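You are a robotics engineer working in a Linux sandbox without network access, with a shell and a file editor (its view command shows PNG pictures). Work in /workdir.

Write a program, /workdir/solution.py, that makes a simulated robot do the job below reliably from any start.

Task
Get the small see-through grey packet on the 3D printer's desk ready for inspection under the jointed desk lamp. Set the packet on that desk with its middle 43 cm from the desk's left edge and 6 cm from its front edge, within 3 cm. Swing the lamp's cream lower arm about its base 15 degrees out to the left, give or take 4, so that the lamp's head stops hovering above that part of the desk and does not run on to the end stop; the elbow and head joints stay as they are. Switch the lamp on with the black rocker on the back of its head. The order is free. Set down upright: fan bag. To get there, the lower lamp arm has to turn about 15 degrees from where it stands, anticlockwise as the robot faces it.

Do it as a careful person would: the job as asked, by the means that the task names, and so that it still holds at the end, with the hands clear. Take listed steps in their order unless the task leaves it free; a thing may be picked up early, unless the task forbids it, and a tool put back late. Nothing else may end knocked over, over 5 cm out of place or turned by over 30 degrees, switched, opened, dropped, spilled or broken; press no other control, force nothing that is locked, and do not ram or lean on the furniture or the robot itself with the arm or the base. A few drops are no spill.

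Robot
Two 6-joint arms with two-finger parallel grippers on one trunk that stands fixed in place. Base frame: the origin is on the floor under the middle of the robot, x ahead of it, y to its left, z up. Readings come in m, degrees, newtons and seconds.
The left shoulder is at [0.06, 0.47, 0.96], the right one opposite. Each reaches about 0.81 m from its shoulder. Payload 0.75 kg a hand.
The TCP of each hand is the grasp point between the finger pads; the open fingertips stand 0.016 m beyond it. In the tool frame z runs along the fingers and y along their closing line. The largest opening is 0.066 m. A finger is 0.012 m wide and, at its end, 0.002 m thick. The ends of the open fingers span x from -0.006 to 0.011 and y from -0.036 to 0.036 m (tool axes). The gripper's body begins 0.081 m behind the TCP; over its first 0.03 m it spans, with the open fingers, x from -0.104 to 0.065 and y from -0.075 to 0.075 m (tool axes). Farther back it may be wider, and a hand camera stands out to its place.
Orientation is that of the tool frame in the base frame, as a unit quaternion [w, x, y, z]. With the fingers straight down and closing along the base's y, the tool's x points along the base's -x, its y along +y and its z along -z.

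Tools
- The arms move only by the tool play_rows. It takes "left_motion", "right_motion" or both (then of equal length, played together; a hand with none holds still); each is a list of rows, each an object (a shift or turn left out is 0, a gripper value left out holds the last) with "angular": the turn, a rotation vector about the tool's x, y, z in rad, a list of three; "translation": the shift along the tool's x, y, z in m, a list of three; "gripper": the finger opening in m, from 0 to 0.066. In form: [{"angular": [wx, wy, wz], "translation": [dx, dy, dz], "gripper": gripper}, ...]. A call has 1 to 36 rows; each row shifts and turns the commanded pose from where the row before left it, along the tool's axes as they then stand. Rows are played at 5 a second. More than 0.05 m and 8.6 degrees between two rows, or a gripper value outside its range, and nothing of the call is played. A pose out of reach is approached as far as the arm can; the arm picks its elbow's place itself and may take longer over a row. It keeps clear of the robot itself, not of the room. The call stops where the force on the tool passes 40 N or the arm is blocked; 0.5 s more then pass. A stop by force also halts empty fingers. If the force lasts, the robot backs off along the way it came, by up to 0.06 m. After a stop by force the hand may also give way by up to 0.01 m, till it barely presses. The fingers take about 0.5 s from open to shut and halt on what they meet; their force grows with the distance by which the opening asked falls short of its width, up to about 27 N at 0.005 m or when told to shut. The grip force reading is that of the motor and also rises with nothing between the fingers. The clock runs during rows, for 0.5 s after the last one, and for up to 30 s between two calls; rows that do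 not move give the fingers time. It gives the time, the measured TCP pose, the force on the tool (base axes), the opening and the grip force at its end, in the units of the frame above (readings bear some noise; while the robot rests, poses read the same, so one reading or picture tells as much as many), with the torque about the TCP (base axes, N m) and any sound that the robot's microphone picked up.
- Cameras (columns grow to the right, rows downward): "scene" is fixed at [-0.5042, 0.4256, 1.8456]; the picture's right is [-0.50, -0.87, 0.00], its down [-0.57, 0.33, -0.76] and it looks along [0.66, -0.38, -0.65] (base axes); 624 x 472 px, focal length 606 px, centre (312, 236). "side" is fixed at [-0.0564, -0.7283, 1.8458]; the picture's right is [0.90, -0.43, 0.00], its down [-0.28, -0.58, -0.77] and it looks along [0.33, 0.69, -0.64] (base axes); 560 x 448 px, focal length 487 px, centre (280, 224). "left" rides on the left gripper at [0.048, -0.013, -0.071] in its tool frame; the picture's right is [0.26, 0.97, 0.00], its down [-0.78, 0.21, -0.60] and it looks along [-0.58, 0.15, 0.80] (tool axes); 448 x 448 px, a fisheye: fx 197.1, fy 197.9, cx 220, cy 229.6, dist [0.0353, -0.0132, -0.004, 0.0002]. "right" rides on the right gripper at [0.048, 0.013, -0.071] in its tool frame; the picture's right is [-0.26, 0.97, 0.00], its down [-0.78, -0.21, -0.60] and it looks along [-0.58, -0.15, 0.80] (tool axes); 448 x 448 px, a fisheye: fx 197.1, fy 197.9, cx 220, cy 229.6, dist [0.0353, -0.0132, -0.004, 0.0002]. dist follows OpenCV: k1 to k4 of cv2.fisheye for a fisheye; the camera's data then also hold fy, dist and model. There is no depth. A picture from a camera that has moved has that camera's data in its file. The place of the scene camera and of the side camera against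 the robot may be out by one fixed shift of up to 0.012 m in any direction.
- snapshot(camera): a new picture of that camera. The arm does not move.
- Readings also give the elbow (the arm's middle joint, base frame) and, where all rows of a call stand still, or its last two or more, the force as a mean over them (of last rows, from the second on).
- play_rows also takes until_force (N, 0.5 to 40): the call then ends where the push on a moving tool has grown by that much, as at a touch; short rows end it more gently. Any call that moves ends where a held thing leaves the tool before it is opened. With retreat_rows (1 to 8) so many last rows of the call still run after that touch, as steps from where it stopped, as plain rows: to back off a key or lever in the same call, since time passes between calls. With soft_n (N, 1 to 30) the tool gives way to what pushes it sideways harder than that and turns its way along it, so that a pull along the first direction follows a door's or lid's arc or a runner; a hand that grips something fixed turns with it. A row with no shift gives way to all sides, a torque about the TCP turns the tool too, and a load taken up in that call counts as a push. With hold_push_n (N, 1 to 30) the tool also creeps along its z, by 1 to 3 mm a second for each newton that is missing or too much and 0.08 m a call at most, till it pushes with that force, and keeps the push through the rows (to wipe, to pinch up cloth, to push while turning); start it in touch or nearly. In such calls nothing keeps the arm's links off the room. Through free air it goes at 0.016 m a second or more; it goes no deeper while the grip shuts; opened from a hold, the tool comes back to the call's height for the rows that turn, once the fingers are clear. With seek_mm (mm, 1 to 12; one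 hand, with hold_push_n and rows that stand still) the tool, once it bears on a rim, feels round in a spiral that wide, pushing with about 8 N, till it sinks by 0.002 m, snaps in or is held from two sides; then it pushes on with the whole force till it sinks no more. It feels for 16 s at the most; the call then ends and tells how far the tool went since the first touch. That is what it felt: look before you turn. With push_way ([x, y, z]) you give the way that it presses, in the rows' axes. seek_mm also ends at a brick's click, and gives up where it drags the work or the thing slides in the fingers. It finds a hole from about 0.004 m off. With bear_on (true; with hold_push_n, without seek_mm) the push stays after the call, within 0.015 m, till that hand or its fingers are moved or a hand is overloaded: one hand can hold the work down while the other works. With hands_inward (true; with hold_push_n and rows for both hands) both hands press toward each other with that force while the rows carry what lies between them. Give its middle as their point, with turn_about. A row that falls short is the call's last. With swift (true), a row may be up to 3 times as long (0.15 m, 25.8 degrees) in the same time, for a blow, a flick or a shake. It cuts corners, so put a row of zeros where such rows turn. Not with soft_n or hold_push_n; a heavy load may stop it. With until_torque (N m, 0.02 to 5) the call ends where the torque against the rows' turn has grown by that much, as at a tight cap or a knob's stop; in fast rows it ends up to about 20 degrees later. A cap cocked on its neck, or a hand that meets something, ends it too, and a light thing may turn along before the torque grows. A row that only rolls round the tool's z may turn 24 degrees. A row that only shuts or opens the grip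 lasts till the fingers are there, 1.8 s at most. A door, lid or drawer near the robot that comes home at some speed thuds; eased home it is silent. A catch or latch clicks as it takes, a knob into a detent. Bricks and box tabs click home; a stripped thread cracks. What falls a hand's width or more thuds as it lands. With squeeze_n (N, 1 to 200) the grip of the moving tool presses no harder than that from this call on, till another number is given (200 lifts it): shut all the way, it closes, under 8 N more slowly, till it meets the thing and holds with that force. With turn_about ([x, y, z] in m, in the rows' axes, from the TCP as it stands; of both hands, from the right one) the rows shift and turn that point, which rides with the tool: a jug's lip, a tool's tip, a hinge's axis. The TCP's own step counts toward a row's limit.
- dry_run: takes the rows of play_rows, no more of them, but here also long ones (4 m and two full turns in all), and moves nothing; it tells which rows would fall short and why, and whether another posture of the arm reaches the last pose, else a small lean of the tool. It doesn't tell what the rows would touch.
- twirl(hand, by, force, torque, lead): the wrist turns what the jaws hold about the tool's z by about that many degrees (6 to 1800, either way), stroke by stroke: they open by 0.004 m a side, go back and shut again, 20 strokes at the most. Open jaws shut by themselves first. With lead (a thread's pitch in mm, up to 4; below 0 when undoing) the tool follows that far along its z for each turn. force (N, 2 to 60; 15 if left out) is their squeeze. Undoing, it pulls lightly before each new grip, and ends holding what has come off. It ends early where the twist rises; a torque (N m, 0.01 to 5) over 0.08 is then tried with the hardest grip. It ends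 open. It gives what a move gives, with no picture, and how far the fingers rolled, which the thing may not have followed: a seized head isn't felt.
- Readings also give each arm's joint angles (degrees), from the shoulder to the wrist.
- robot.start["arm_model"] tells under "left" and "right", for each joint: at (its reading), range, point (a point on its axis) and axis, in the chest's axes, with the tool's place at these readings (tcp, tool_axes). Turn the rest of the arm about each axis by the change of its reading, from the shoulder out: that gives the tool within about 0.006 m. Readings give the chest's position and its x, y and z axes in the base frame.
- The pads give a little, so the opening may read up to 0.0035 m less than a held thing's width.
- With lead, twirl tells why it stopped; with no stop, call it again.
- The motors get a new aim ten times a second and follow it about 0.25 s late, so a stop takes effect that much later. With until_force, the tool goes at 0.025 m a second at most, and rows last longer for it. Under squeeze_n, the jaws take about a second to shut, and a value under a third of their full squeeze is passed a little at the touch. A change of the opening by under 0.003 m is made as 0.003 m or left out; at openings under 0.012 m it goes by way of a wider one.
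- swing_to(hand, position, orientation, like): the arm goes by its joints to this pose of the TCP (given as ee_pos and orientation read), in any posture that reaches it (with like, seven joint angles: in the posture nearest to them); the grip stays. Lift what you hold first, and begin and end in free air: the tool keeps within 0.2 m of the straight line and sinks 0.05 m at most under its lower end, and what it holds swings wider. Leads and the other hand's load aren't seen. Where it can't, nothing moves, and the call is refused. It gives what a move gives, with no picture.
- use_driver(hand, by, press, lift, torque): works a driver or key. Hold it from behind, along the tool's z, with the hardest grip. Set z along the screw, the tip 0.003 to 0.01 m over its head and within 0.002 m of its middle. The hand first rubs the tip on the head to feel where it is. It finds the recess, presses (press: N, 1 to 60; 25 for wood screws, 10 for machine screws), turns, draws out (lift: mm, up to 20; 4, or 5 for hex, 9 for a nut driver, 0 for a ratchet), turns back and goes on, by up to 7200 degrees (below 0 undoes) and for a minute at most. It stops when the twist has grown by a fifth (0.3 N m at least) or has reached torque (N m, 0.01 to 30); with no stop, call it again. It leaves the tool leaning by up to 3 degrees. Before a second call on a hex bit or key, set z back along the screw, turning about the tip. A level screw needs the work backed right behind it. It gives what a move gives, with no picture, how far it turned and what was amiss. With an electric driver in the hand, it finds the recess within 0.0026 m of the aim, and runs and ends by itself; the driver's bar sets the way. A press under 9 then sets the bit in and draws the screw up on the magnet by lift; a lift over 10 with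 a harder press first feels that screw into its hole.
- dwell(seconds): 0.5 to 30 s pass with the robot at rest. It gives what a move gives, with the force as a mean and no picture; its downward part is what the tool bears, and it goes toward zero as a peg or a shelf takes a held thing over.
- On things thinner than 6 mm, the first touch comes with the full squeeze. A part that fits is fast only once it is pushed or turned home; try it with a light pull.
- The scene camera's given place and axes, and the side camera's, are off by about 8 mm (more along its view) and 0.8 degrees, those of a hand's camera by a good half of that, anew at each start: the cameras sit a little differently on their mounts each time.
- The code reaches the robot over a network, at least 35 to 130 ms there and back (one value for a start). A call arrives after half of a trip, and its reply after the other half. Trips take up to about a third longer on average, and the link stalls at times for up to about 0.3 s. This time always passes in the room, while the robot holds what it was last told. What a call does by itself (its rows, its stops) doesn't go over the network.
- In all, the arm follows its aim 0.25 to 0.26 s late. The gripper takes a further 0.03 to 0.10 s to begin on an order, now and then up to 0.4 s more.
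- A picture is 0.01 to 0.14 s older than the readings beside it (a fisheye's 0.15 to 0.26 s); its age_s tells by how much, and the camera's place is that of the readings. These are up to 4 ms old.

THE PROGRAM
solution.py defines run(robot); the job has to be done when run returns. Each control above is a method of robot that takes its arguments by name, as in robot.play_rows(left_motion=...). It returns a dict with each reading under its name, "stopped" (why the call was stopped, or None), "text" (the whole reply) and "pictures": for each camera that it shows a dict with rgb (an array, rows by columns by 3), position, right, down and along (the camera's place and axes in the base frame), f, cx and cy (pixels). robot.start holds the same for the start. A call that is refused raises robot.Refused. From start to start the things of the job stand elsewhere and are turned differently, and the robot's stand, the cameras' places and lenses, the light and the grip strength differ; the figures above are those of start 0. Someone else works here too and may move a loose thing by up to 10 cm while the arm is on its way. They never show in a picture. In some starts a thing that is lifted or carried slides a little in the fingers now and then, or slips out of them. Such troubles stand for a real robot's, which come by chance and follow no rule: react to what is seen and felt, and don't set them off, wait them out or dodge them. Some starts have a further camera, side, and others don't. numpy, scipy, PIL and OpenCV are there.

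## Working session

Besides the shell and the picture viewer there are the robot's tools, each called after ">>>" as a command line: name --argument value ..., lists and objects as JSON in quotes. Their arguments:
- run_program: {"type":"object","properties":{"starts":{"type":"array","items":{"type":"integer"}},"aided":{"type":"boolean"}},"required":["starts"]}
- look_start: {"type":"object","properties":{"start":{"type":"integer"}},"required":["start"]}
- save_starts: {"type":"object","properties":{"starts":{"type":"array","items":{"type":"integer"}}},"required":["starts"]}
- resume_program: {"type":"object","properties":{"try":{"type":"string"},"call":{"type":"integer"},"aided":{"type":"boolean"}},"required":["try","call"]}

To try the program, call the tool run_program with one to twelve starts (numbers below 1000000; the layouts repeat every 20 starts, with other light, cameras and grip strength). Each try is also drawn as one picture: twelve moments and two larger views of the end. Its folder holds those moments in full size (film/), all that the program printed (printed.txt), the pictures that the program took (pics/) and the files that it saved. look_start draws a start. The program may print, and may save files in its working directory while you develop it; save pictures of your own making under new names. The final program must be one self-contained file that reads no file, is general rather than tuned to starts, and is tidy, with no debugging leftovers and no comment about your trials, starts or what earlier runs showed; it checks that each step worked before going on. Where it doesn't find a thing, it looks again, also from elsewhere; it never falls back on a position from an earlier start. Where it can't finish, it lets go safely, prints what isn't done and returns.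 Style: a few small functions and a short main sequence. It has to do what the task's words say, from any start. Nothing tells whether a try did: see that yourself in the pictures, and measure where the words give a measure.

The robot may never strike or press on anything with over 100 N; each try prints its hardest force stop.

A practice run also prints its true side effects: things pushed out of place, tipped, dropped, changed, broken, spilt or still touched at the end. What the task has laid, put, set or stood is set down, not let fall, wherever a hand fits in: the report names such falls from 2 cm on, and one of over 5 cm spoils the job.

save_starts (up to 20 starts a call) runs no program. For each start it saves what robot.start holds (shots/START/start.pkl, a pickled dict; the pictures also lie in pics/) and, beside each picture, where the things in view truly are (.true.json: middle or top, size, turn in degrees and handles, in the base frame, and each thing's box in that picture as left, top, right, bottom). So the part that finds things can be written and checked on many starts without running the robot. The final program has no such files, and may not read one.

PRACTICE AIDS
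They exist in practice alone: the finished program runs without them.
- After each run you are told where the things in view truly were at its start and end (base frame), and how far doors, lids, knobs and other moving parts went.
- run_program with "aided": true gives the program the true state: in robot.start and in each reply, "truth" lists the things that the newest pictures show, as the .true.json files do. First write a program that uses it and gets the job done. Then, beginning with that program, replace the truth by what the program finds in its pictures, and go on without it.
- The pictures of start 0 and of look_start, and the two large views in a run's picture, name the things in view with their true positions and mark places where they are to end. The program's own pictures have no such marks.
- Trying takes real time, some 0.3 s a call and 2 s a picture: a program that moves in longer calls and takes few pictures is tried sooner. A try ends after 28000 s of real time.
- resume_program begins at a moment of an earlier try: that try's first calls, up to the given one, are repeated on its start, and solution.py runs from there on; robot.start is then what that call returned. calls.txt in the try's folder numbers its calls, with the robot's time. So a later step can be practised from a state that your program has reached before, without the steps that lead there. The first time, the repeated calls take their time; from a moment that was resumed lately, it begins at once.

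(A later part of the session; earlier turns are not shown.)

```bash
cd /workdir; cat > summ.py <<'E'
import pickle,json,glob,numpy as np
for s in range(20):
    d=pickle.load(open(f'shots/{s}/start.pkl','rb'))
    T={}
    for f in glob.glob(f'shots/{s}/pics/*.true.json'):
        for t in json.load(open(f))['things']: T.setdefault(t['name'],t)
    print('---',s,list(d['pictures'].keys()),d['left_ee_pos'],d['right_ee_pos'], d['chest position'])
    for n in ['fan bag','printer desk','lower lamp arm','upper lamp arm','desk lamp head','desk lamp switch','joystick module']:
        t=T.get(n)
        if t: print('  ',{k:v for k,v in t.items() if k not in('box','moves','shut_open')})
    p=d['pictures']
    for c in ['scene','side']:
        if c in p: print('  ',c,p[c]['position'],p[c]['along'],p[c]['f'],p[c]['rgb'].shape)
    print('   ',[n for n in T if n not in ['fan bag','printer desk','lower lamp arm','upper lamp arm','desk lamp head','desk lamp switch','joystick module']]) if s<2 else None
E
python3 summ.py
```

```text
--- 0 ['scene', 'right', 'left', 'side'] [0.3005, 0.4699, 1.1581] [0.3007, -0.4697, 1.1582] [-0.0001, 0.0, 0.96]
   {'name': 'fan bag', 'centre': [0.335, 0.298, 0.773], 'size': [0.044, 0.044, 0.046], 'yaw': 141.0, 'tilt': 0, 'foot_top_z': [0.75, 0.796]}
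   {'name': 'printer desk', 'top': [0.313, 0.15, 0.75], 'size': [0.48, 0.116], 'yaw': -90.0}
   {'name': 'lower lamp arm', 'centre': [0.297, -0.214, 0.962], 'axis': [1.0, 0.0, 0.0], 'pivot': [0.297, -0.128, 0.802], 'now': 8.0}
   {'name': 'upper lamp arm', 'centre': [0.297, -0.124, 1.165], 'axis': [1.0, 0.0, 0.0], 'pivot': [0.297, -0.294, 1.101], 'now': -8.0}
   {'name': 'desk lamp head', 'centre': [0.257, 0.093, 1.228], 'handles': [[0.235, 0.07, 1.306]], 'axis': [1.0, 0.0, 0.0], 'pivot': [0.297, -0.011, 1.217], 'now': -0.0}
   {'name': 'desk lamp switch', 'centre': [0.195, 0.098, 1.267], 'handles': [[0.192, 0.098, 1.268]], 'axis': [0.02, 1.0, 0.0], 'pivot': [0.197, 0.098, 1.266], 'now': -12.0}
   {'name': 'joystick module', 'centre': [0.34, 0.454, 0.779], 'size': [0.165, 0.168, 0.058], 'yaw': -118.0, 'tilt': 1, 'foot_top_z': [0.747, 0.811]}
   scene [-0.5042  0.4256  1.8456] [ 0.6568 -0.3774 -0.6528] 606.4 (472, 624, 3)
   side [-0.0564 -0.7283  1.8458] [ 0.3279  0.6918 -0.6433] 487.2 (448, 560, 3)
    ['left belt knob', 'printer power switch', 'mounted spool', 'blue filament', 'remote control', 'red screwdriver', 'long red screwdriver', 'right belt knob', 'grey screwdriver']
--- 1 ['scene', 'right', 'left', 'side'] [0.3005, 0.4697, 1.1578] [0.3007, -0.4697, 1.1586] [0.0001, -0.0001, 0.96]
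   {'name': 'fan bag', 'centre': [0.271, 0.29, 0.773], 'size': [0.044, 0.044, 0.046], 'yaw': -153.0, 'tilt': 0, 'foot_top_z': [0.75, 0.796]}
   {'name': 'printer desk', 'top': [0.313, 0.15, 0.75], 'size': [0.48, 0.116], 'yaw': -90.0}
   {'name': 'lower lamp arm', 'centre': [0.297, -0.214, 0.962], 'axis': [1.0, 0.0, 0.0], 'pivot': [0.297, -0.128, 0.802], 'now': 8.0}
   {'name': 'upper lamp arm', 'centre': [0.297, -0.124, 1.165], 'axis': [1.0, 0.0, 0.0], 'pivot': [0.297, -0.294, 1.101], 'now': -8.0}
   {'name': 'desk lamp head', 'centre': [0.257, 0.093, 1.228], 'handles': [[0.235, 0.07, 1.306]], 'axis': [1.0, 0.0, 0.0], 'pivot': [0.297, -0.011, 1.217], 'now': -0.0}
   {'name': 'desk lamp switch', 'centre': [0.195, 0.098, 1.267], 'handles': [[0.192, 0.098, 1.268]], 'axis': [0.02, 1.0, 0.0], 'pivot': [0.197, 0.098, 1.266], 'now': -12.0}
   {'name': 'joystick module', 'centre': [0.34, 0.454, 0.779], 'size': [0.165, 0.168, 0.058], 'yaw': -118.0, 'tilt': 1, 'foot_top_z': [0.747, 0.811]}
   scene [-0.3805 -0.6661  1.7432] [ 0.6575  0.5877 -0.4715] 648.4 (472, 624, 3)
   side [-0.5619  0.4882  1.7418] [ 0.7135 -0.4517 -0.5356] 538.0 (448, 560, 3)
    ['left belt knob', 'printer power switch', 'mounted spool', 'blue filament', 'remote control', 'printer menu dial', 'red screwdriver', 'long red screwdriver', 'right belt knob']
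--- 2 ['scene', 'right', 'left', 'side'] [0.3004, 0.4701, 1.1585] [0.3004, -0.4699, 1.1587] [-0.0002, 0.0001, 0.9601]
   {'name': 'fan bag', 'centre': [0.395, 0.334, 0.773], 'size': [0.044, 0.044, 0.046], 'yaw': -49.0, 'tilt': 0, 'foot_top_z': [0.75, 0.796]}
   {'name': 'printer desk', 'top': [0.363, 0.2, 0.75], 'size': [0.48, 0.116], 'yaw': -90.0}
   {'name': 'lower lamp arm', 'centre': [0.347, -0.164, 0.962], 'axis': [1.0, 0.0, 0.0], 'pivot': [0.347, -0.078, 0.802], 'now': 8.0}
   {'name': 'upper lamp arm', 'centre': [0.347, -0.074, 1.165], 'axis': [1.0, 0.0, 0.0], 'pivot': [0.347, -0.244, 1.101], 'now': -8.0}
   {'name': 'desk lamp head', 'centre': [0.307, 0.143, 1.228], 'handles': [[0.285, 0.12, 1.306]], 'axis': [1.0, 0.0, 0.0], 'pivot': [0.347, 0.039, 1.217], 'now': -0.0}
   {'name': 'desk lamp switch', 'centre': [0.245, 0.148, 1.267], 'handles': [[0.242, 0.148, 1.268]], 'axis': [0.02, 1.0, 0.0], 'pivot': [0.247, 0.148, 1.266], 'now': -12.0}
   {'name': 'joystick module', 'centre': [0.39, 0.504, 0.779], 'size': [0.165, 0.168, 0.058], 'yaw': -118.0, 'tilt': 1, 'foot_top_z': [0.747, 0.811]}
   scene [ 0.096  -0.6302  1.9879] [ 0.0202  0.6826 -0.7305] 580.9 (472, 624, 3)
   side [0.7238 0.4701 1.8968] [-0.515  -0.4181 -0.7483] 394.3 (448, 560, 3)
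--- 3 ['scene', 'right', 'left', 'side'] [0.3004, 0.4704, 1.1574] [0.3005, -0.4699, 1.1586] [0.0002, -0.0, 0.96]
   {'name': 'fan bag', 'centre': [0.358, 0.345, 0.773], 'size': [0.044, 0.044, 0.046], 'yaw': -86.0, 'tilt': 0, 'foot_top_z': [0.75, 0.796]}
   {'name': 'printer desk', 'top': [0.363, 0.2, 0.75], 'size': [0.48, 0.116], 'yaw': -90.0}
   {'name': 'lower lamp arm', 'centre': [0.347, -0.164, 0.962], 'axis': [1.0, 0.0, 0.0], 'pivot': [0.347, -0.078, 0.802], 'now': 8.0}
   {'name': 'upper lamp arm', 'centre': [0.347, -0.074, 1.165], 'axis': [1.0, 0.0, 0.0], 'pivot': [0.347, -0.244, 1.101], 'now': -8.0}
   {'name': 'desk lamp head', 'centre': [0.307, 0.143, 1.228], 'handles': [[0.285, 0.12, 1.306]], 'axis': [1.0, 0.0, 0.0], 'pivot': [0.347, 0.039, 1.217], 'now': -0.0}
   {'name': 'desk lamp switch', 'centre': [0.245, 0.148, 1.267], 'handles': [[0.242, 0.148, 1.268]], 'axis': [0.02, 1.0, 0.0], 'pivot': [0.247, 0.148, 1.266], 'now': -12.0}
   {'name': 'joystick module', 'centre': [0.39, 0.504, 0.779], 'size': [0.165, 0.168, 0.058], 'yaw': -118.0, 'tilt': 1, 'foot_top_z': [0.747, 0.811]}
   scene [-0.1581 -0.5409  1.9967] [ 0.3995  0.5606 -0.7253] 648.4 (472, 624, 3)
   side [-0.2258  0.4965  1.9947] [ 0.3745 -0.4425 -0.8148] 615.4 (448, 560, 3)
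--- 4 ['scene', 'right', 'left', 'side'] [0.3005, 0.4698, 1.1577] [0.3004, -0.4698, 1.1583] [0.0, 0.0, 0.9599]
   {'name': 'fan bag', 'centre': [0.345, 0.349, 0.773], 'size': [0.044, 0.044, 0.046], 'yaw': -167.0, 'tilt': 0, 'foot_top_z': [0.75, 0.796]}
   {'name': 'printer desk', 'top': [0.363, 0.2, 0.75], 'size': [0.48, 0.116], 'yaw': -90.0}
   {'name': 'lower lamp arm', 'centre': [0.347, -0.164, 0.962], 'axis': [1.0, 0.0, 0.0], 'pivot': [0.347, -0.078, 0.802], 'now': 8.0}
   {'name': 'upper lamp arm', 'centre': [0.347, -0.074, 1.165], 'axis': [1.0, 0.0, 0.0], 'pivot': [0.347, -0.244, 1.101], 'now': -8.0}
   {'name': 'desk lamp head', 'centre': [0.307, 0.143, 1.228], 'handles': [[0.285, 0.12, 1.306]], 'axis': [1.0, 0.0, 0.0], 'pivot': [0.347, 0.039, 1.217], 'now': -0.0}
   {'name': 'desk lamp switch', 'centre': [0.245, 0.148, 1.267], 'handles': [[0.242, 0.148, 1.268]], 'axis': [0.02, 1.0, 0.0], 'pivot': [0.247, 0.148, 1.266], 'now': -12.0}
   {'name': 'joystick module', 'centre': [0.39, 0.504, 0.779], 'size': [0.165, 0.168, 0.058], 'yaw': -118.0, 'tilt': 1, 'foot_top_z': [0.747, 0.811]}
   scene [-0.1651  0.8397  1.6887] [ 0.3375 -0.7502 -0.5686] 415.9 (472, 624, 3)
   side [-0.8848  1.0997  2.12  ] [ 0.6253 -0.5461 -0.5574] 615.4 (448, 560, 3)
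--- 5 ['scene', 'right', 'left', 'side'] [0.3003, 0.4699, 1.1578] [0.3002, -0.4695, 1.1585] [-0.0, 0.0002, 0.96]
   {'name': 'fan bag', 'centre': [0.398, 0.332, 0.773], 'size': [0.044, 0.044, 0.046], 'yaw': -158.0, 'tilt': 0, 'foot_top_z': [0.75, 0.796]}
   {'name': 'printer desk', 'top': [0.363, 0.2, 0.75], 'size': [0.48, 0.116], 'yaw': -90.0}
   {'name': 'lower lamp arm', 'centre': [0.347, -0.164, 0.962], 'axis': [1.0, 0.0, 0.0], 'pivot': [0.347, -0.078, 0.802], 'now': 8.0}
   {'name': 'upper lamp arm', 'centre': [0.347, -0.074, 1.165], 'axis': [1.0, 0.0, 0.0], 'pivot': [0.347, -0.244, 1.101], 'now': -8.0}
   {'name': 'desk lamp head', 'centre': [0.307, 0.143, 1.228], 'handles': [[0.285, 0.12, 1.306]], 'axis': [1.0, 0.0, 0.0], 'pivot': [0.347, 0.039, 1.217], 'now': -0.0}
   {'name': 'desk lamp switch', 'centre': [0.245, 0.148, 1.267], 'handles': [[0.242, 0.148, 1.268]], 'axis': [0.02, 1.0, 0.0], 'pivot': [0.247, 0.148, 1.266], 'now': -12.0}
   {'name': 'joystick module', 'centre': [0.39, 0.504, 0.779], 'size': [0.165, 0.168, 0.058], 'yaw': -118.0, 'tilt': 1, 'foot_top_z': [0.747, 0.811]}
   scene [-0.0374 -0.7091  1.8982] [ 0.1906  0.6968 -0.6915] 461.4 (472, 624, 3)
   side [-0.3419  0.3878  1.9884] [ 0.5161 -0.3416 -0.7855] 615.4 (448, 560, 3)
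--- 6 ['scene', 'right', 'left', 'side'] [0.3007, 0.4704, 1.1578] [0.3007, -0.47, 1.1585] [0.0001, -0.0001, 0.9602]
   {'name': 'fan bag', 'centre': [0.335, 0.338, 0.773], 'size': [0.044, 0.044, 0.046], 'yaw': 15.0, 'tilt': 0, 'foot_top_z': [0.75, 0.796]}
   {'name': 'printer desk', 'top': [0.313, 0.2, 0.75], 'size': [0.48, 0.116], 'yaw': -90.0}
   {'name': 'lower lamp arm', 'centre': [0.297, -0.164, 0.962], 'axis': [1.0, 0.0, 0.0], 'pivot': [0.297, -0.078, 0.802], 'now': 8.0}
   {'name': 'upper lamp arm', 'centre': [0.297, -0.074, 1.165], 'axis': [1.0, 0.0, 0.0], 'pivot': [0.297, -0.244, 1.101], 'now': -8.0}
   {'name': 'desk lamp head', 'centre': [0.257, 0.143, 1.228], 'handles': [[0.235, 0.12, 1.306]], 'axis': [1.0, 0.0, 0.0], 'pivot': [0.297, 0.039, 1.217], 'now': -0.0}
   {'name': 'desk lamp switch', 'centre': [0.195, 0.148, 1.267], 'handles': [[0.192, 0.148, 1.268]], 'axis': [0.02, 1.0, 0.0], 'pivot': [0.197, 0.148, 1.266], 'now': -12.0}
   {'name': 'joystick module', 'centre': [0.34, 0.504, 0.779], 'size': [0.165, 0.168, 0.058], 'yaw': -118.0, 'tilt': 1, 'foot_top_z': [0.747, 0.811]}
   scene [-0.1597 -0.7846  1.8026] [ 0.43    0.7174 -0.5481] 571.6 (472, 624, 3)
   side [-0.4232  1.0802  1.8639] [ 0.4238 -0.717  -0.5535] 573.7 (448, 560, 3)
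--- 7 ['scene', 'right', 'left', 'side'] [0.3004, 0.4696, 1.1581] [0.3002, -0.4703, 1.1588] [0.0001, -0.0001, 0.9601]
   {'name': 'fan bag', 'centre': [0.372, 0.343, 0.773], 'size': [0.044, 0.044, 0.046], 'yaw': 159.0, 'tilt': 0, 'foot_top_z': [0.75, 0.796]}
   {'name': 'printer desk', 'top': [0.363, 0.2, 0.75], 'size': [0.48, 0.116], 'yaw': -90.0}
   {'name': 'lower lamp arm', 'centre': [0.347, -0.164, 0.962], 'axis': [1.0, 0.0, 0.0], 'pivot': [0.347, -0.078, 0.802], 'now': 8.0}
   {'name': 'upper lamp arm', 'centre': [0.347, -0.074, 1.165], 'axis': [1.0, 0.0, 0.0], 'pivot': [0.347, -0.244, 1.101], 'now': -8.0}
   {'name': 'desk lamp head', 'centre': [0.307, 0.143, 1.228], 'handles': [[0.285, 0.12, 1.306]], 'axis': [1.0, 0.0, 0.0], 'pivot': [0.347, 0.039, 1.217], 'now': -0.0}
   {'name': 'desk lamp switch', 'centre': [0.245, 0.148, 1.267], 'handles': [[0.242, 0.148, 1.268]], 'axis': [0.02, 1.0, 0.0], 'pivot': [0.247, 0.148, 1.266], 'now': -12.0}
   {'name': 'joystick module', 'centre': [0.39, 0.504, 0.779], 'size': [0.165, 0.168, 0.058], 'yaw': -118.0, 'tilt': 1, 'foot_top_z': [0.747, 0.811]}
   scene [-0.1615  1.1517  1.8787] [ 0.2284 -0.7805 -0.582 ] 569.1 (472, 624, 3)
   side [ 0.7013 -0.7038  1.6991] [-0.5137  0.7025 -0.4925] 454.6 (448, 560, 3)
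--- 8 ['scene', 'right', 'left', 'side'] [0.3002, 0.4702, 1.1576] [0.3001, -0.4699, 1.1582] [-0.0, -0.0002, 0.96]
   {'name': 'fan bag', 'centre': [0.376, 0.345, 0.773], 'size': [0.044, 0.044, 0.046], 'yaw': 92.0, 'tilt': 0, 'foot_top_z': [0.75, 0.796]}
   {'name': 'printer desk', 'top': [0.363, 0.2, 0.75], 'size': [0.48, 0.116], 'yaw': -90.0}
   {'name': 'lower lamp arm', 'centre': [0.347, -0.164, 0.962], 'axis': [1.0, 0.0, 0.0], 'pivot': [0.347, -0.078, 0.802], 'now': 8.0}
   {'name': 'upper lamp arm', 'centre': [0.347, -0.074, 1.165], 'axis': [1.0, 0.0, 0.0], 'pivot': [0.347, -0.244, 1.101], 'now': -8.0}
   {'name': 'desk lamp head', 'centre': [0.307, 0.143, 1.228], 'handles': [[0.285, 0.12, 1.306]], 'axis': [1.0, 0.0, 0.0], 'pivot': [0.347, 0.039, 1.217], 'now': -0.0}
   {'name': 'desk lamp switch', 'centre': [0.245, 0.148, 1.267], 'handles': [[0.242, 0.148, 1.268]], 'axis': [0.02, 1.0, 0.0], 'pivot': [0.247, 0.148, 1.266], 'now': -12.0}
   {'name': 'joystick module', 'centre': [0.39, 0.504, 0.779], 'size': [0.165, 0.168, 0.058], 'yaw': -118.0, 'tilt': 1, 'foot_top_z': [0.747, 0.811]}
   scene [-0.1696 -0.6352  1.9245] [ 0.4627  0.5704 -0.6786] 583.8 (472, 624, 3)
   side [0.7214 0.4774 1.8934] [-0.4788 -0.4558 -0.7503] 385.2 (448, 560, 3)
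--- 9 ['scene', 'right', 'left', 'side'] [0.3004, 0.4697, 1.1583] [0.3004, -0.4702, 1.1587] [0.0, -0.0, 0.96]
   {'name': 'fan bag', 'centre': [0.345, 0.347, 0.773], 'size': [0.044, 0.044, 0.046], 'yaw': -28.0, 'tilt': 0, 'foot_top_z': [0.75, 0.796]}
   {'name': 'printer desk', 'top': [0.363, 0.2, 0.75], 'size': [0.48, 0.116], 'yaw': -90.0}
   {'name': 'lower lamp arm', 'centre': [0.347, -0.164, 0.962], 'axis': [1.0, 0.0, 0.0], 'pivot': [0.347, -0.078, 0.802], 'now': 8.0}
   {'name': 'upper lamp arm', 'centre': [0.347, -0.074, 1.165], 'axis': [1.0, 0.0, 0.0], 'pivot': [0.347, -0.244, 1.101], 'now': -8.0}
   {'name': 'desk lamp head', 'centre': [0.307, 0.143, 1.228], 'handles': [[0.285, 0.12, 1.306]], 'axis': [1.0, 0.0, 0.0], 'pivot': [0.347, 0.039, 1.217], 'now': -0.0}
   {'name': 'desk lamp switch', 'centre': [0.245, 0.148, 1.267], 'handles': [[0.242, 0.148, 1.268]], 'axis': [0.02, 1.0, 0.0], 'pivot': [0.247, 0.148, 1.266], 'now': -12.0}
   {'name': 'joystick module', 'centre': [0.39, 0.504, 0.779], 'size': [0.165, 0.168, 0.058], 'yaw': -118.0, 'tilt': 1, 'foot_top_z': [0.747, 0.811]}
   scene [-0.3809 -1.0027  1.9601] [ 0.5044  0.6951 -0.5123] 648.4 (472, 624, 3)
   side [-0.094   0.8203  1.7556] [ 0.2412 -0.7275 -0.6423] 403.0 (448, 560, 3)
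--- 10 ['scene', 'right', 'left', 'side'] [0.3002, 0.4697, 1.1579] [0.3006, -0.4699, 1.1579] [-0.0, -0.0001, 0.9601]
   {'name': 'fan bag', 'centre': [0.27, 0.278, 0.773], 'size': [0.044, 0.044, 0.046], 'yaw': 106.0, 'tilt': 0, 'foot_top_z': [0.75, 0.796]}
   {'name': 'printer desk', 'top': [0.313, 0.15, 0.75], 'size': [0.48, 0.116], 'yaw': -90.0}
   {'name': 'lower lamp arm', 'centre': [0.297, -0.214, 0.962], 'axis': [1.0, 0.0, 0.0], 'pivot': [0.297, -0.128, 0.802], 'now': 8.0}
   {'name': 'upper lamp arm', 'centre': [0.297, -0.124, 1.165], 'axis': [1.0, 0.0, 0.0], 'pivot': [0.297, -0.294, 1.101], 'now': -8.0}
   {'name': 'desk lamp head', 'centre': [0.257, 0.093, 1.228], 'handles': [[0.235, 0.07, 1.306]], 'axis': [1.0, 0.0, 0.0], 'pivot': [0.297, -0.011, 1.217], 'now': -0.0}
   {'name': 'desk lamp switch', 'centre': [0.195, 0.098, 1.267], 'handles': [[0.192, 0.098, 1.268]], 'axis': [0.02, 1.0, 0.0], 'pivot': [0.197, 0.098, 1.266], 'now': -12.0}
   {'name': 'joystick module', 'centre': [0.34, 0.454, 0.779], 'size': [0.165, 0.168, 0.058], 'yaw': -118.0, 'tilt': 1, 'foot_top_z': [0.747, 0.811]}
   scene [-0.2132 -0.6595  1.8535] [ 0.5061  0.6018 -0.6178] 617.0 (472, 624, 3)
   side [0.3953 0.6137 1.9044] [-0.2945 -0.5705 -0.7667] 461.1 (448, 560, 3)
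--- 11 ['scene', 'right', 'left', 'side'] [0.3001, 0.4705, 1.1582] [0.3007, -0.4701, 1.1581] [-0.0001, 0.0001, 0.96]
   {'name': 'fan bag', 'centre': [0.381, 0.342, 0.773], 'size': [0.044, 0.044, 0.046], 'yaw': 98.0, 'tilt': 0, 'foot_top_z': [0.75, 0.796]}
   {'name': 'printer desk', 'top': [0.363, 0.2, 0.75], 'size': [0.48, 0.116], 'yaw': -90.0}
   {'name': 'lower lamp arm', 'centre': [0.347, -0.164, 0.962], 'axis': [1.0, 0.0, 0.0], 'pivot': [0.347, -0.078, 0.802], 'now': 8.0}
   {'name': 'upper lamp arm', 'centre': [0.347, -0.074, 1.165], 'axis': [1.0, 0.0, 0.0], 'pivot': [0.347, -0.244, 1.101], 'now': -8.0}
   {'name': 'desk lamp head', 'centre': [0.307, 0.143, 1.228], 'handles': [[0.285, 0.12, 1.306]], 'axis': [1.0, 0.0, 0.0], 'pivot': [0.347, 0.039, 1.217], 'now': -0.0}
   {'name': 'desk lamp switch', 'centre': [0.245, 0.148, 1.267], 'handles': [[0.242, 0.148, 1.268]], 'axis': [0.02, 1.0, 0.0], 'pivot': [0.247, 0.148, 1.266], 'now': -12.0}
   {'name': 'joystick module', 'centre': [0.39, 0.504, 0.779], 'size': [0.165, 0.168, 0.058], 'yaw': -118.0, 'tilt': 1, 'foot_top_z': [0.747, 0.811]}
   scene [ 0.8348 -0.7261  2.1338] [-0.4646  0.5525 -0.692 ] 619.9 (472, 624, 3)
   side [-0.2551 -0.9076  2.1345] [ 0.4024  0.6309 -0.6633] 615.4 (448, 560, 3)
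--- 12 ['scene', 'right', 'left', 'side'] [0.3, 0.4701, 1.1581] [0.3008, -0.47, 1.1586] [-0.0, -0.0, 0.9601]
   {'name': 'fan bag', 'centre': [0.342, 0.348, 0.773], 'size': [0.044, 0.044, 0.046], 'yaw': 99.0, 'tilt': 0, 'foot_top_z': [0.75, 0.796]}
   {'name': 'printer desk', 'top': [0.363, 0.2, 0.75], 'size': [0.48, 0.116], 'yaw': -90.0}
   {'name': 'lower lamp arm', 'centre': [0.347, -0.164, 0.962], 'axis': [1.0, 0.0, 0.0], 'pivot': [0.347, -0.078, 0.802], 'now': 8.0}
   {'name': 'upper lamp arm', 'centre': [0.347, -0.074, 1.165], 'axis': [1.0, 0.0, 0.0], 'pivot': [0.347, -0.244, 1.101], 'now': -8.0}
   {'name': 'desk lamp head', 'centre': [0.307, 0.143, 1.228], 'handles': [[0.285, 0.12, 1.306]], 'axis': [1.0, 0.0, 0.0], 'pivot': [0.347, 0.039, 1.217], 'now': -0.0}
   {'name': 'desk lamp switch', 'centre': [0.245, 0.148, 1.267], 'handles': [[0.242, 0.148, 1.268]], 'axis': [0.02, 1.0, 0.0], 'pivot': [0.247, 0.148, 1.266], 'now': -12.0}
   {'name': 'joystick module', 'centre': [0.39, 0.504, 0.779], 'size': [0.165, 0.168, 0.058], 'yaw': -118.0, 'tilt': 1, 'foot_top_z': [0.747, 0.811]}
   scene [-0.3999  0.4729  1.9038] [ 0.5923 -0.4001 -0.6994] 648.4 (472, 624, 3)
   side [ 0.5501 -0.7629  1.7498] [-0.3672  0.7431 -0.5594] 422.3 (448, 560, 3)
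--- 13 ['scene', 'right', 'left', 'side'] [0.3002, 0.4699, 1.1582] [0.3005, -0.4699, 1.1582] [-0.0001, -0.0, 0.9601]
   {'name': 'fan bag', 'centre': [0.34, 0.341, 0.773], 'size': [0.044, 0.044, 0.046], 'yaw': -57.0, 'tilt': 0, 'foot_top_z': [0.75, 0.796]}
   {'name': 'printer desk', 'top': [0.363, 0.2, 0.75], 'size': [0.48, 0.116], 'yaw': -90.0}
   {'name': 'lower lamp arm', 'centre': [0.347, -0.164, 0.962], 'axis': [1.0, 0.0, 0.0], 'pivot': [0.347, -0.078, 0.802], 'now': 8.0}
   {'name': 'upper lamp arm', 'centre': [0.347, -0.074, 1.165], 'axis': [1.0, 0.0, 0.0], 'pivot': [0.347, -0.244, 1.101], 'now': -8.0}
   {'name': 'desk lamp head', 'centre': [0.307, 0.143, 1.228], 'handles': [[0.285, 0.12, 1.306]], 'axis': [1.0, 0.0, 0.0], 'pivot': [0.347, 0.039, 1.217], 'now': -0.0}
   {'name': 'desk lamp switch', 'centre': [0.245, 0.148, 1.267], 'handles': [[0.242, 0.148, 1.268]], 'axis': [0.02, 1.0, 0.0], 'pivot': [0.247, 0.148, 1.266], 'now': -12.0}
   {'name': 'joystick module', 'centre': [0.39, 0.504, 0.779], 'size': [0.165, 0.168, 0.058], 'yaw': -118.0, 'tilt': 1, 'foot_top_z': [0.747, 0.811]}
   scene [-0.223   1.0824  1.9525] [ 0.279  -0.7241 -0.6308] 603.1 (472, 624, 3)
   side [ 0.7237 -0.6395  1.7543] [-0.5624  0.62   -0.5471] 450.6 (448, 560, 3)
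--- 14 ['scene', 'right', 'left', 'side'] [0.3003, 0.4702, 1.1582] [0.3003, -0.47, 1.1585] [0.0, 0.0003, 0.9599]
   {'name': 'fan bag', 'centre': [0.383, 0.337, 0.773], 'size': [0.044, 0.044, 0.046], 'yaw': 87.0, 'tilt': 0, 'foot_top_z': [0.75, 0.796]}
   {'name': 'printer desk', 'top': [0.363, 0.2, 0.75], 'size': [0.48, 0.116], 'yaw': -90.0}
   {'name': 'lower lamp arm', 'centre': [0.347, -0.164, 0.962], 'axis': [1.0, 0.0, 0.0], 'pivot': [0.347, -0.078, 0.802], 'now': 8.0}
   {'name': 'upper lamp arm', 'centre': [0.347, -0.074, 1.165], 'axis': [1.0, 0.0, 0.0], 'pivot': [0.347, -0.244, 1.101], 'now': -8.0}
   {'name': 'desk lamp head', 'centre': [0.307, 0.143, 1.228], 'handles': [[0.285, 0.12, 1.306]], 'axis': [1.0, 0.0, 0.0], 'pivot': [0.347, 0.039, 1.217], 'now': -0.0}
   {'name': 'desk lamp switch', 'centre': [0.245, 0.148, 1.267], 'handles': [[0.242, 0.148, 1.268]], 'axis': [0.02, 1.0, 0.0], 'pivot': [0.247, 0.148, 1.266], 'now': -12.0}
   {'name': 'joystick module', 'centre': [0.39, 0.504, 0.779], 'size': [0.165, 0.168, 0.058], 'yaw': -118.0, 'tilt': 1, 'foot_top_z': [0.747, 0.811]}
   scene [ 0.1815 -0.7485  1.8829] [-0.0616  0.7754 -0.6284] 549.1 (472, 624, 3)
   side [-0.3969  0.5127  1.882 ] [ 0.5857 -0.4542 -0.6713] 615.4 (448, 560, 3)
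--- 15 ['scene', 'right', 'left', 'side'] [0.3004, 0.4701, 1.1576] [0.3006, -0.4699, 1.1581] [-0.0001, -0.0001, 0.9601]
   {'name': 'fan bag', 'centre': [0.342, 0.293, 0.773], 'size': [0.044, 0.044, 0.046], 'yaw': 19.0, 'tilt': 0, 'foot_top_z': [0.75, 0.796]}
   {'name': 'printer desk', 'top': [0.313, 0.15, 0.75], 'size': [0.48, 0.116], 'yaw': -90.0}
   {'name': 'lower lamp arm', 'centre': [0.297, -0.214, 0.962], 'axis': [1.0, 0.0, 0.0], 'pivot': [0.297, -0.128, 0.802], 'now': 8.0}
   {'name': 'upper lamp arm', 'centre': [0.297, -0.124, 1.165], 'axis': [1.0, 0.0, 0.0], 'pivot': [0.297, -0.294, 1.101], 'now': -8.0}
   {'name': 'desk lamp head', 'centre': [0.257, 0.093, 1.228], 'handles': [[0.235, 0.07, 1.306]], 'axis': [1.0, 0.0, 0.0], 'pivot': [0.297, -0.011, 1.217], 'now': -0.0}
   {'name': 'desk lamp switch', 'centre': [0.195, 0.098, 1.267], 'handles': [[0.192, 0.098, 1.268]], 'axis': [0.02, 1.0, 0.0], 'pivot': [0.197, 0.098, 1.266], 'now': -12.0}
   {'name': 'joystick module', 'centre': [0.34, 0.454, 0.779], 'size': [0.165, 0.168, 0.058], 'yaw': -118.0, 'tilt': 1, 'foot_top_z': [0.747, 0.811]}
   scene [-0.3242 -0.6561  1.7992] [ 0.6205  0.5751 -0.5332] 648.4 (472, 624, 3)
   side [-0.0667  0.8226  1.7195] [ 0.1884 -0.7688 -0.6111] 385.6 (448, 560, 3)
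--- 16 ['scene', 'right', 'left', 'side'] [0.3004, 0.47, 1.1581] [0.3003, -0.4705, 1.1585] [0.0001, -0.0, 0.9599]
   {'name': 'fan bag', 'centre': [0.387, 0.335, 0.773], 'size': [0.044, 0.044, 0.046], 'yaw': 81.0, 'tilt': 0, 'foot_top_z': [0.75, 0.796]}
   {'name': 'printer desk', 'top': [0.363, 0.2, 0.75], 'size': [0.48, 0.116], 'yaw': -90.0}
   {'name': 'lower lamp arm', 'centre': [0.347, -0.164, 0.962], 'axis': [1.0, 0.0, 0.0], 'pivot': [0.347, -0.078, 0.802], 'now': 8.0}
   {'name': 'upper lamp arm', 'centre': [0.347, -0.074, 1.165], 'axis': [1.0, 0.0, 0.0], 'pivot': [0.347, -0.244, 1.101], 'now': -8.0}
   {'name': 'desk lamp head', 'centre': [0.307, 0.143, 1.228], 'handles': [[0.285, 0.12, 1.306]], 'axis': [1.0, 0.0, 0.0], 'pivot': [0.347, 0.039, 1.217], 'now': -0.0}
   {'name': 'desk lamp switch', 'centre': [0.245, 0.148, 1.267], 'handles': [[0.242, 0.148, 1.268]], 'axis': [0.02, 1.0, 0.0], 'pivot': [0.247, 0.148, 1.266], 'now': -12.0}
   {'name': 'joystick module', 'centre': [0.39, 0.504, 0.779], 'size': [0.165, 0.168, 0.058], 'yaw': -118.0, 'tilt': 1, 'foot_top_z': [0.747, 0.811]}
   scene [-0.1408  0.8504  1.6887] [ 0.3047 -0.7615 -0.5721] 411.3 (472, 624, 3)
   side [ 0.7504 -0.6702  1.6909] [-0.5745  0.6657 -0.4762] 469.0 (448, 560, 3)
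--- 17 ['scene', 'right', 'left', 'side'] [0.3006, 0.4703, 1.1579] [0.3004, -0.4694, 1.1582] [0.0, -0.0001, 0.96]
   {'name': 'fan bag', 'centre': [0.289, 0.347, 0.773], 'size': [0.044, 0.044, 0.046], 'yaw': 50.0, 'tilt': 0, 'foot_top_z': [0.75, 0.796]}
   {'name': 'printer desk', 'top': [0.313, 0.2, 0.75], 'size': [0.48, 0.116], 'yaw': -90.0}
   {'name': 'lower lamp arm', 'centre': [0.297, -0.164, 0.962], 'axis': [1.0, 0.0, 0.0], 'pivot': [0.297, -0.078, 0.802], 'now': 8.0}
   {'name': 'upper lamp arm', 'centre': [0.297, -0.074, 1.165], 'axis': [1.0, 0.0, 0.0], 'pivot': [0.297, -0.244, 1.101], 'now': -8.0}
   {'name': 'desk lamp head', 'centre': [0.257, 0.143, 1.228], 'handles': [[0.235, 0.12, 1.306]], 'axis': [1.0, 0.0, 0.0], 'pivot': [0.297, 0.039, 1.217], 'now': -0.0}
   {'name': 'desk lamp switch', 'centre': [0.195, 0.148, 1.267], 'handles': [[0.192, 0.148, 1.268]], 'axis': [0.02, 1.0, 0.0], 'pivot': [0.197, 0.148, 1.266], 'now': -12.0}
   {'name': 'joystick module', 'centre': [0.34, 0.504, 0.779], 'size': [0.165, 0.168, 0.058], 'yaw': -118.0, 'tilt': 1, 'foot_top_z': [0.747, 0.811]}
   scene [ 0.7208 -0.7386  2.1706] [-0.3983  0.5506 -0.7337] 585.6 (472, 624, 3)
   side [-0.5247  0.3358  1.9173] [ 0.6972 -0.2089 -0.6858] 615.4 (448, 560, 3)
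--- 18 ['scene', 'right', 'left', 'side'] [0.3004, 0.47, 1.1583] [0.3005, -0.4696, 1.1583] [-0.0001, 0.0, 0.96]
   {'name': 'fan bag', 'centre': [0.353, 0.34, 0.773], 'size': [0.044, 0.044, 0.046], 'yaw': 147.0, 'tilt': 0, 'foot_top_z': [0.75, 0.796]}
   {'name': 'printer desk', 'top': [0.363, 0.2, 0.75], 'size': [0.48, 0.116], 'yaw': -90.0}
   {'name': 'lower lamp arm', 'centre': [0.347, -0.164, 0.962], 'axis': [1.0, 0.0, 0.0], 'pivot': [0.347, -0.078, 0.802], 'now': 8.0}
   {'name': 'upper lamp arm', 'centre': [0.347, -0.074, 1.165], 'axis': [1.0, 0.0, 0.0], 'pivot': [0.347, -0.244, 1.101], 'now': -8.0}
   {'name': 'desk lamp head', 'centre': [0.307, 0.143, 1.228], 'handles': [[0.285, 0.12, 1.306]], 'axis': [1.0, 0.0, 0.0], 'pivot': [0.347, 0.039, 1.217], 'now': -0.0}
   {'name': 'desk lamp switch', 'centre': [0.245, 0.148, 1.267], 'handles': [[0.242, 0.148, 1.268]], 'axis': [0.02, 1.0, 0.0], 'pivot': [0.247, 0.148, 1.266], 'now': -12.0}
   {'name': 'joystick module', 'centre': [0.39, 0.504, 0.779], 'size': [0.165, 0.168, 0.058], 'yaw': -118.0, 'tilt': 1, 'foot_top_z': [0.747, 0.811]}
   scene [ 0.796  -0.2693  1.9361] [-0.6628  0.2752 -0.6963] 507.8 (472, 624, 3)
   side [-0.1112  0.6472  1.9337] [ 0.2495 -0.5377 -0.8054] 517.1 (448, 560, 3)
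--- 19 ['scene', 'right', 'left', 'side'] [0.3005, 0.4702, 1.158] [0.3006, -0.4702, 1.1587] [0.0001, -0.0, 0.9599]
   {'name': 'fan bag', 'centre': [0.333, 0.296, 0.773], 'size': [0.044, 0.044, 0.046], 'yaw': 27.0, 'tilt': 0, 'foot_top_z': [0.75, 0.796]}
   {'name': 'printer desk', 'top': [0.313, 0.15, 0.75], 'size': [0.48, 0.116], 'yaw': -90.0}
   {'name': 'lower lamp arm', 'centre': [0.297, -0.214, 0.962], 'axis': [1.0, 0.0, 0.0], 'pivot': [0.297, -0.128, 0.802], 'now': 8.0}
   {'name': 'upper lamp arm', 'centre': [0.297, -0.124, 1.165], 'axis': [1.0, 0.0, 0.0], 'pivot': [0.297, -0.294, 1.101], 'now': -8.0}
   {'name': 'desk lamp head', 'centre': [0.257, 0.093, 1.228], 'handles': [[0.235, 0.07, 1.306]], 'axis': [1.0, 0.0, 0.0], 'pivot': [0.297, -0.011, 1.217], 'now': -0.0}
   {'name': 'desk lamp switch', 'centre': [0.195, 0.098, 1.267], 'handles': [[0.192, 0.098, 1.268]], 'axis': [0.02, 1.0, 0.0], 'pivot': [0.197, 0.098, 1.266], 'now': -12.0}
   scene [-0.3069  0.6837  2.2599] [ 0.404  -0.4456 -0.7989] 648.4 (472, 624, 3)
   side [-0.0707 -0.7139  1.8503] [ 0.3449  0.68   -0.6471] 495.0 (448, 560, 3)
```

```bash
cd /workdir; mkdir -p view; cat > mont.py <<'E'
import cv2,numpy as np,sys
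def mont(ims,cols,out):
    h=max(i.shape[0] for i in ims); w=max(i.shape[1] for i in ims)
    rows=(len(ims)+cols-1)//cols
    M=np.zeros((rows*h,cols*w,3),np.uint8)
    for k,i in enumerate(ims):
        M[(k//cols)*h:(k//cols)*h+i.shape[0],(k%cols)*w:(k%cols)*w+i.shape[1]]=i
    cv2.imwrite(out,M)
E
python3 -c "
from mont import *
mont([cv2.imread(f'shots/{s}/pics/000_scene.png') for s in range(0,6)],3,'view/a.png')
mont([cv2.imread(f'shots/{s}/pics/000_side.png') for s in range(0,6)],3,'view/b.png')
mont([cv2.resize(cv2.imread(f'shots/{s}/pics/000_scene.png'),None,fx=2.5,fy=2.5,interpolation=cv2.INTER_CUBIC) for s in [0]],1,'view/c.png')
"
```

```text
(no output)
```

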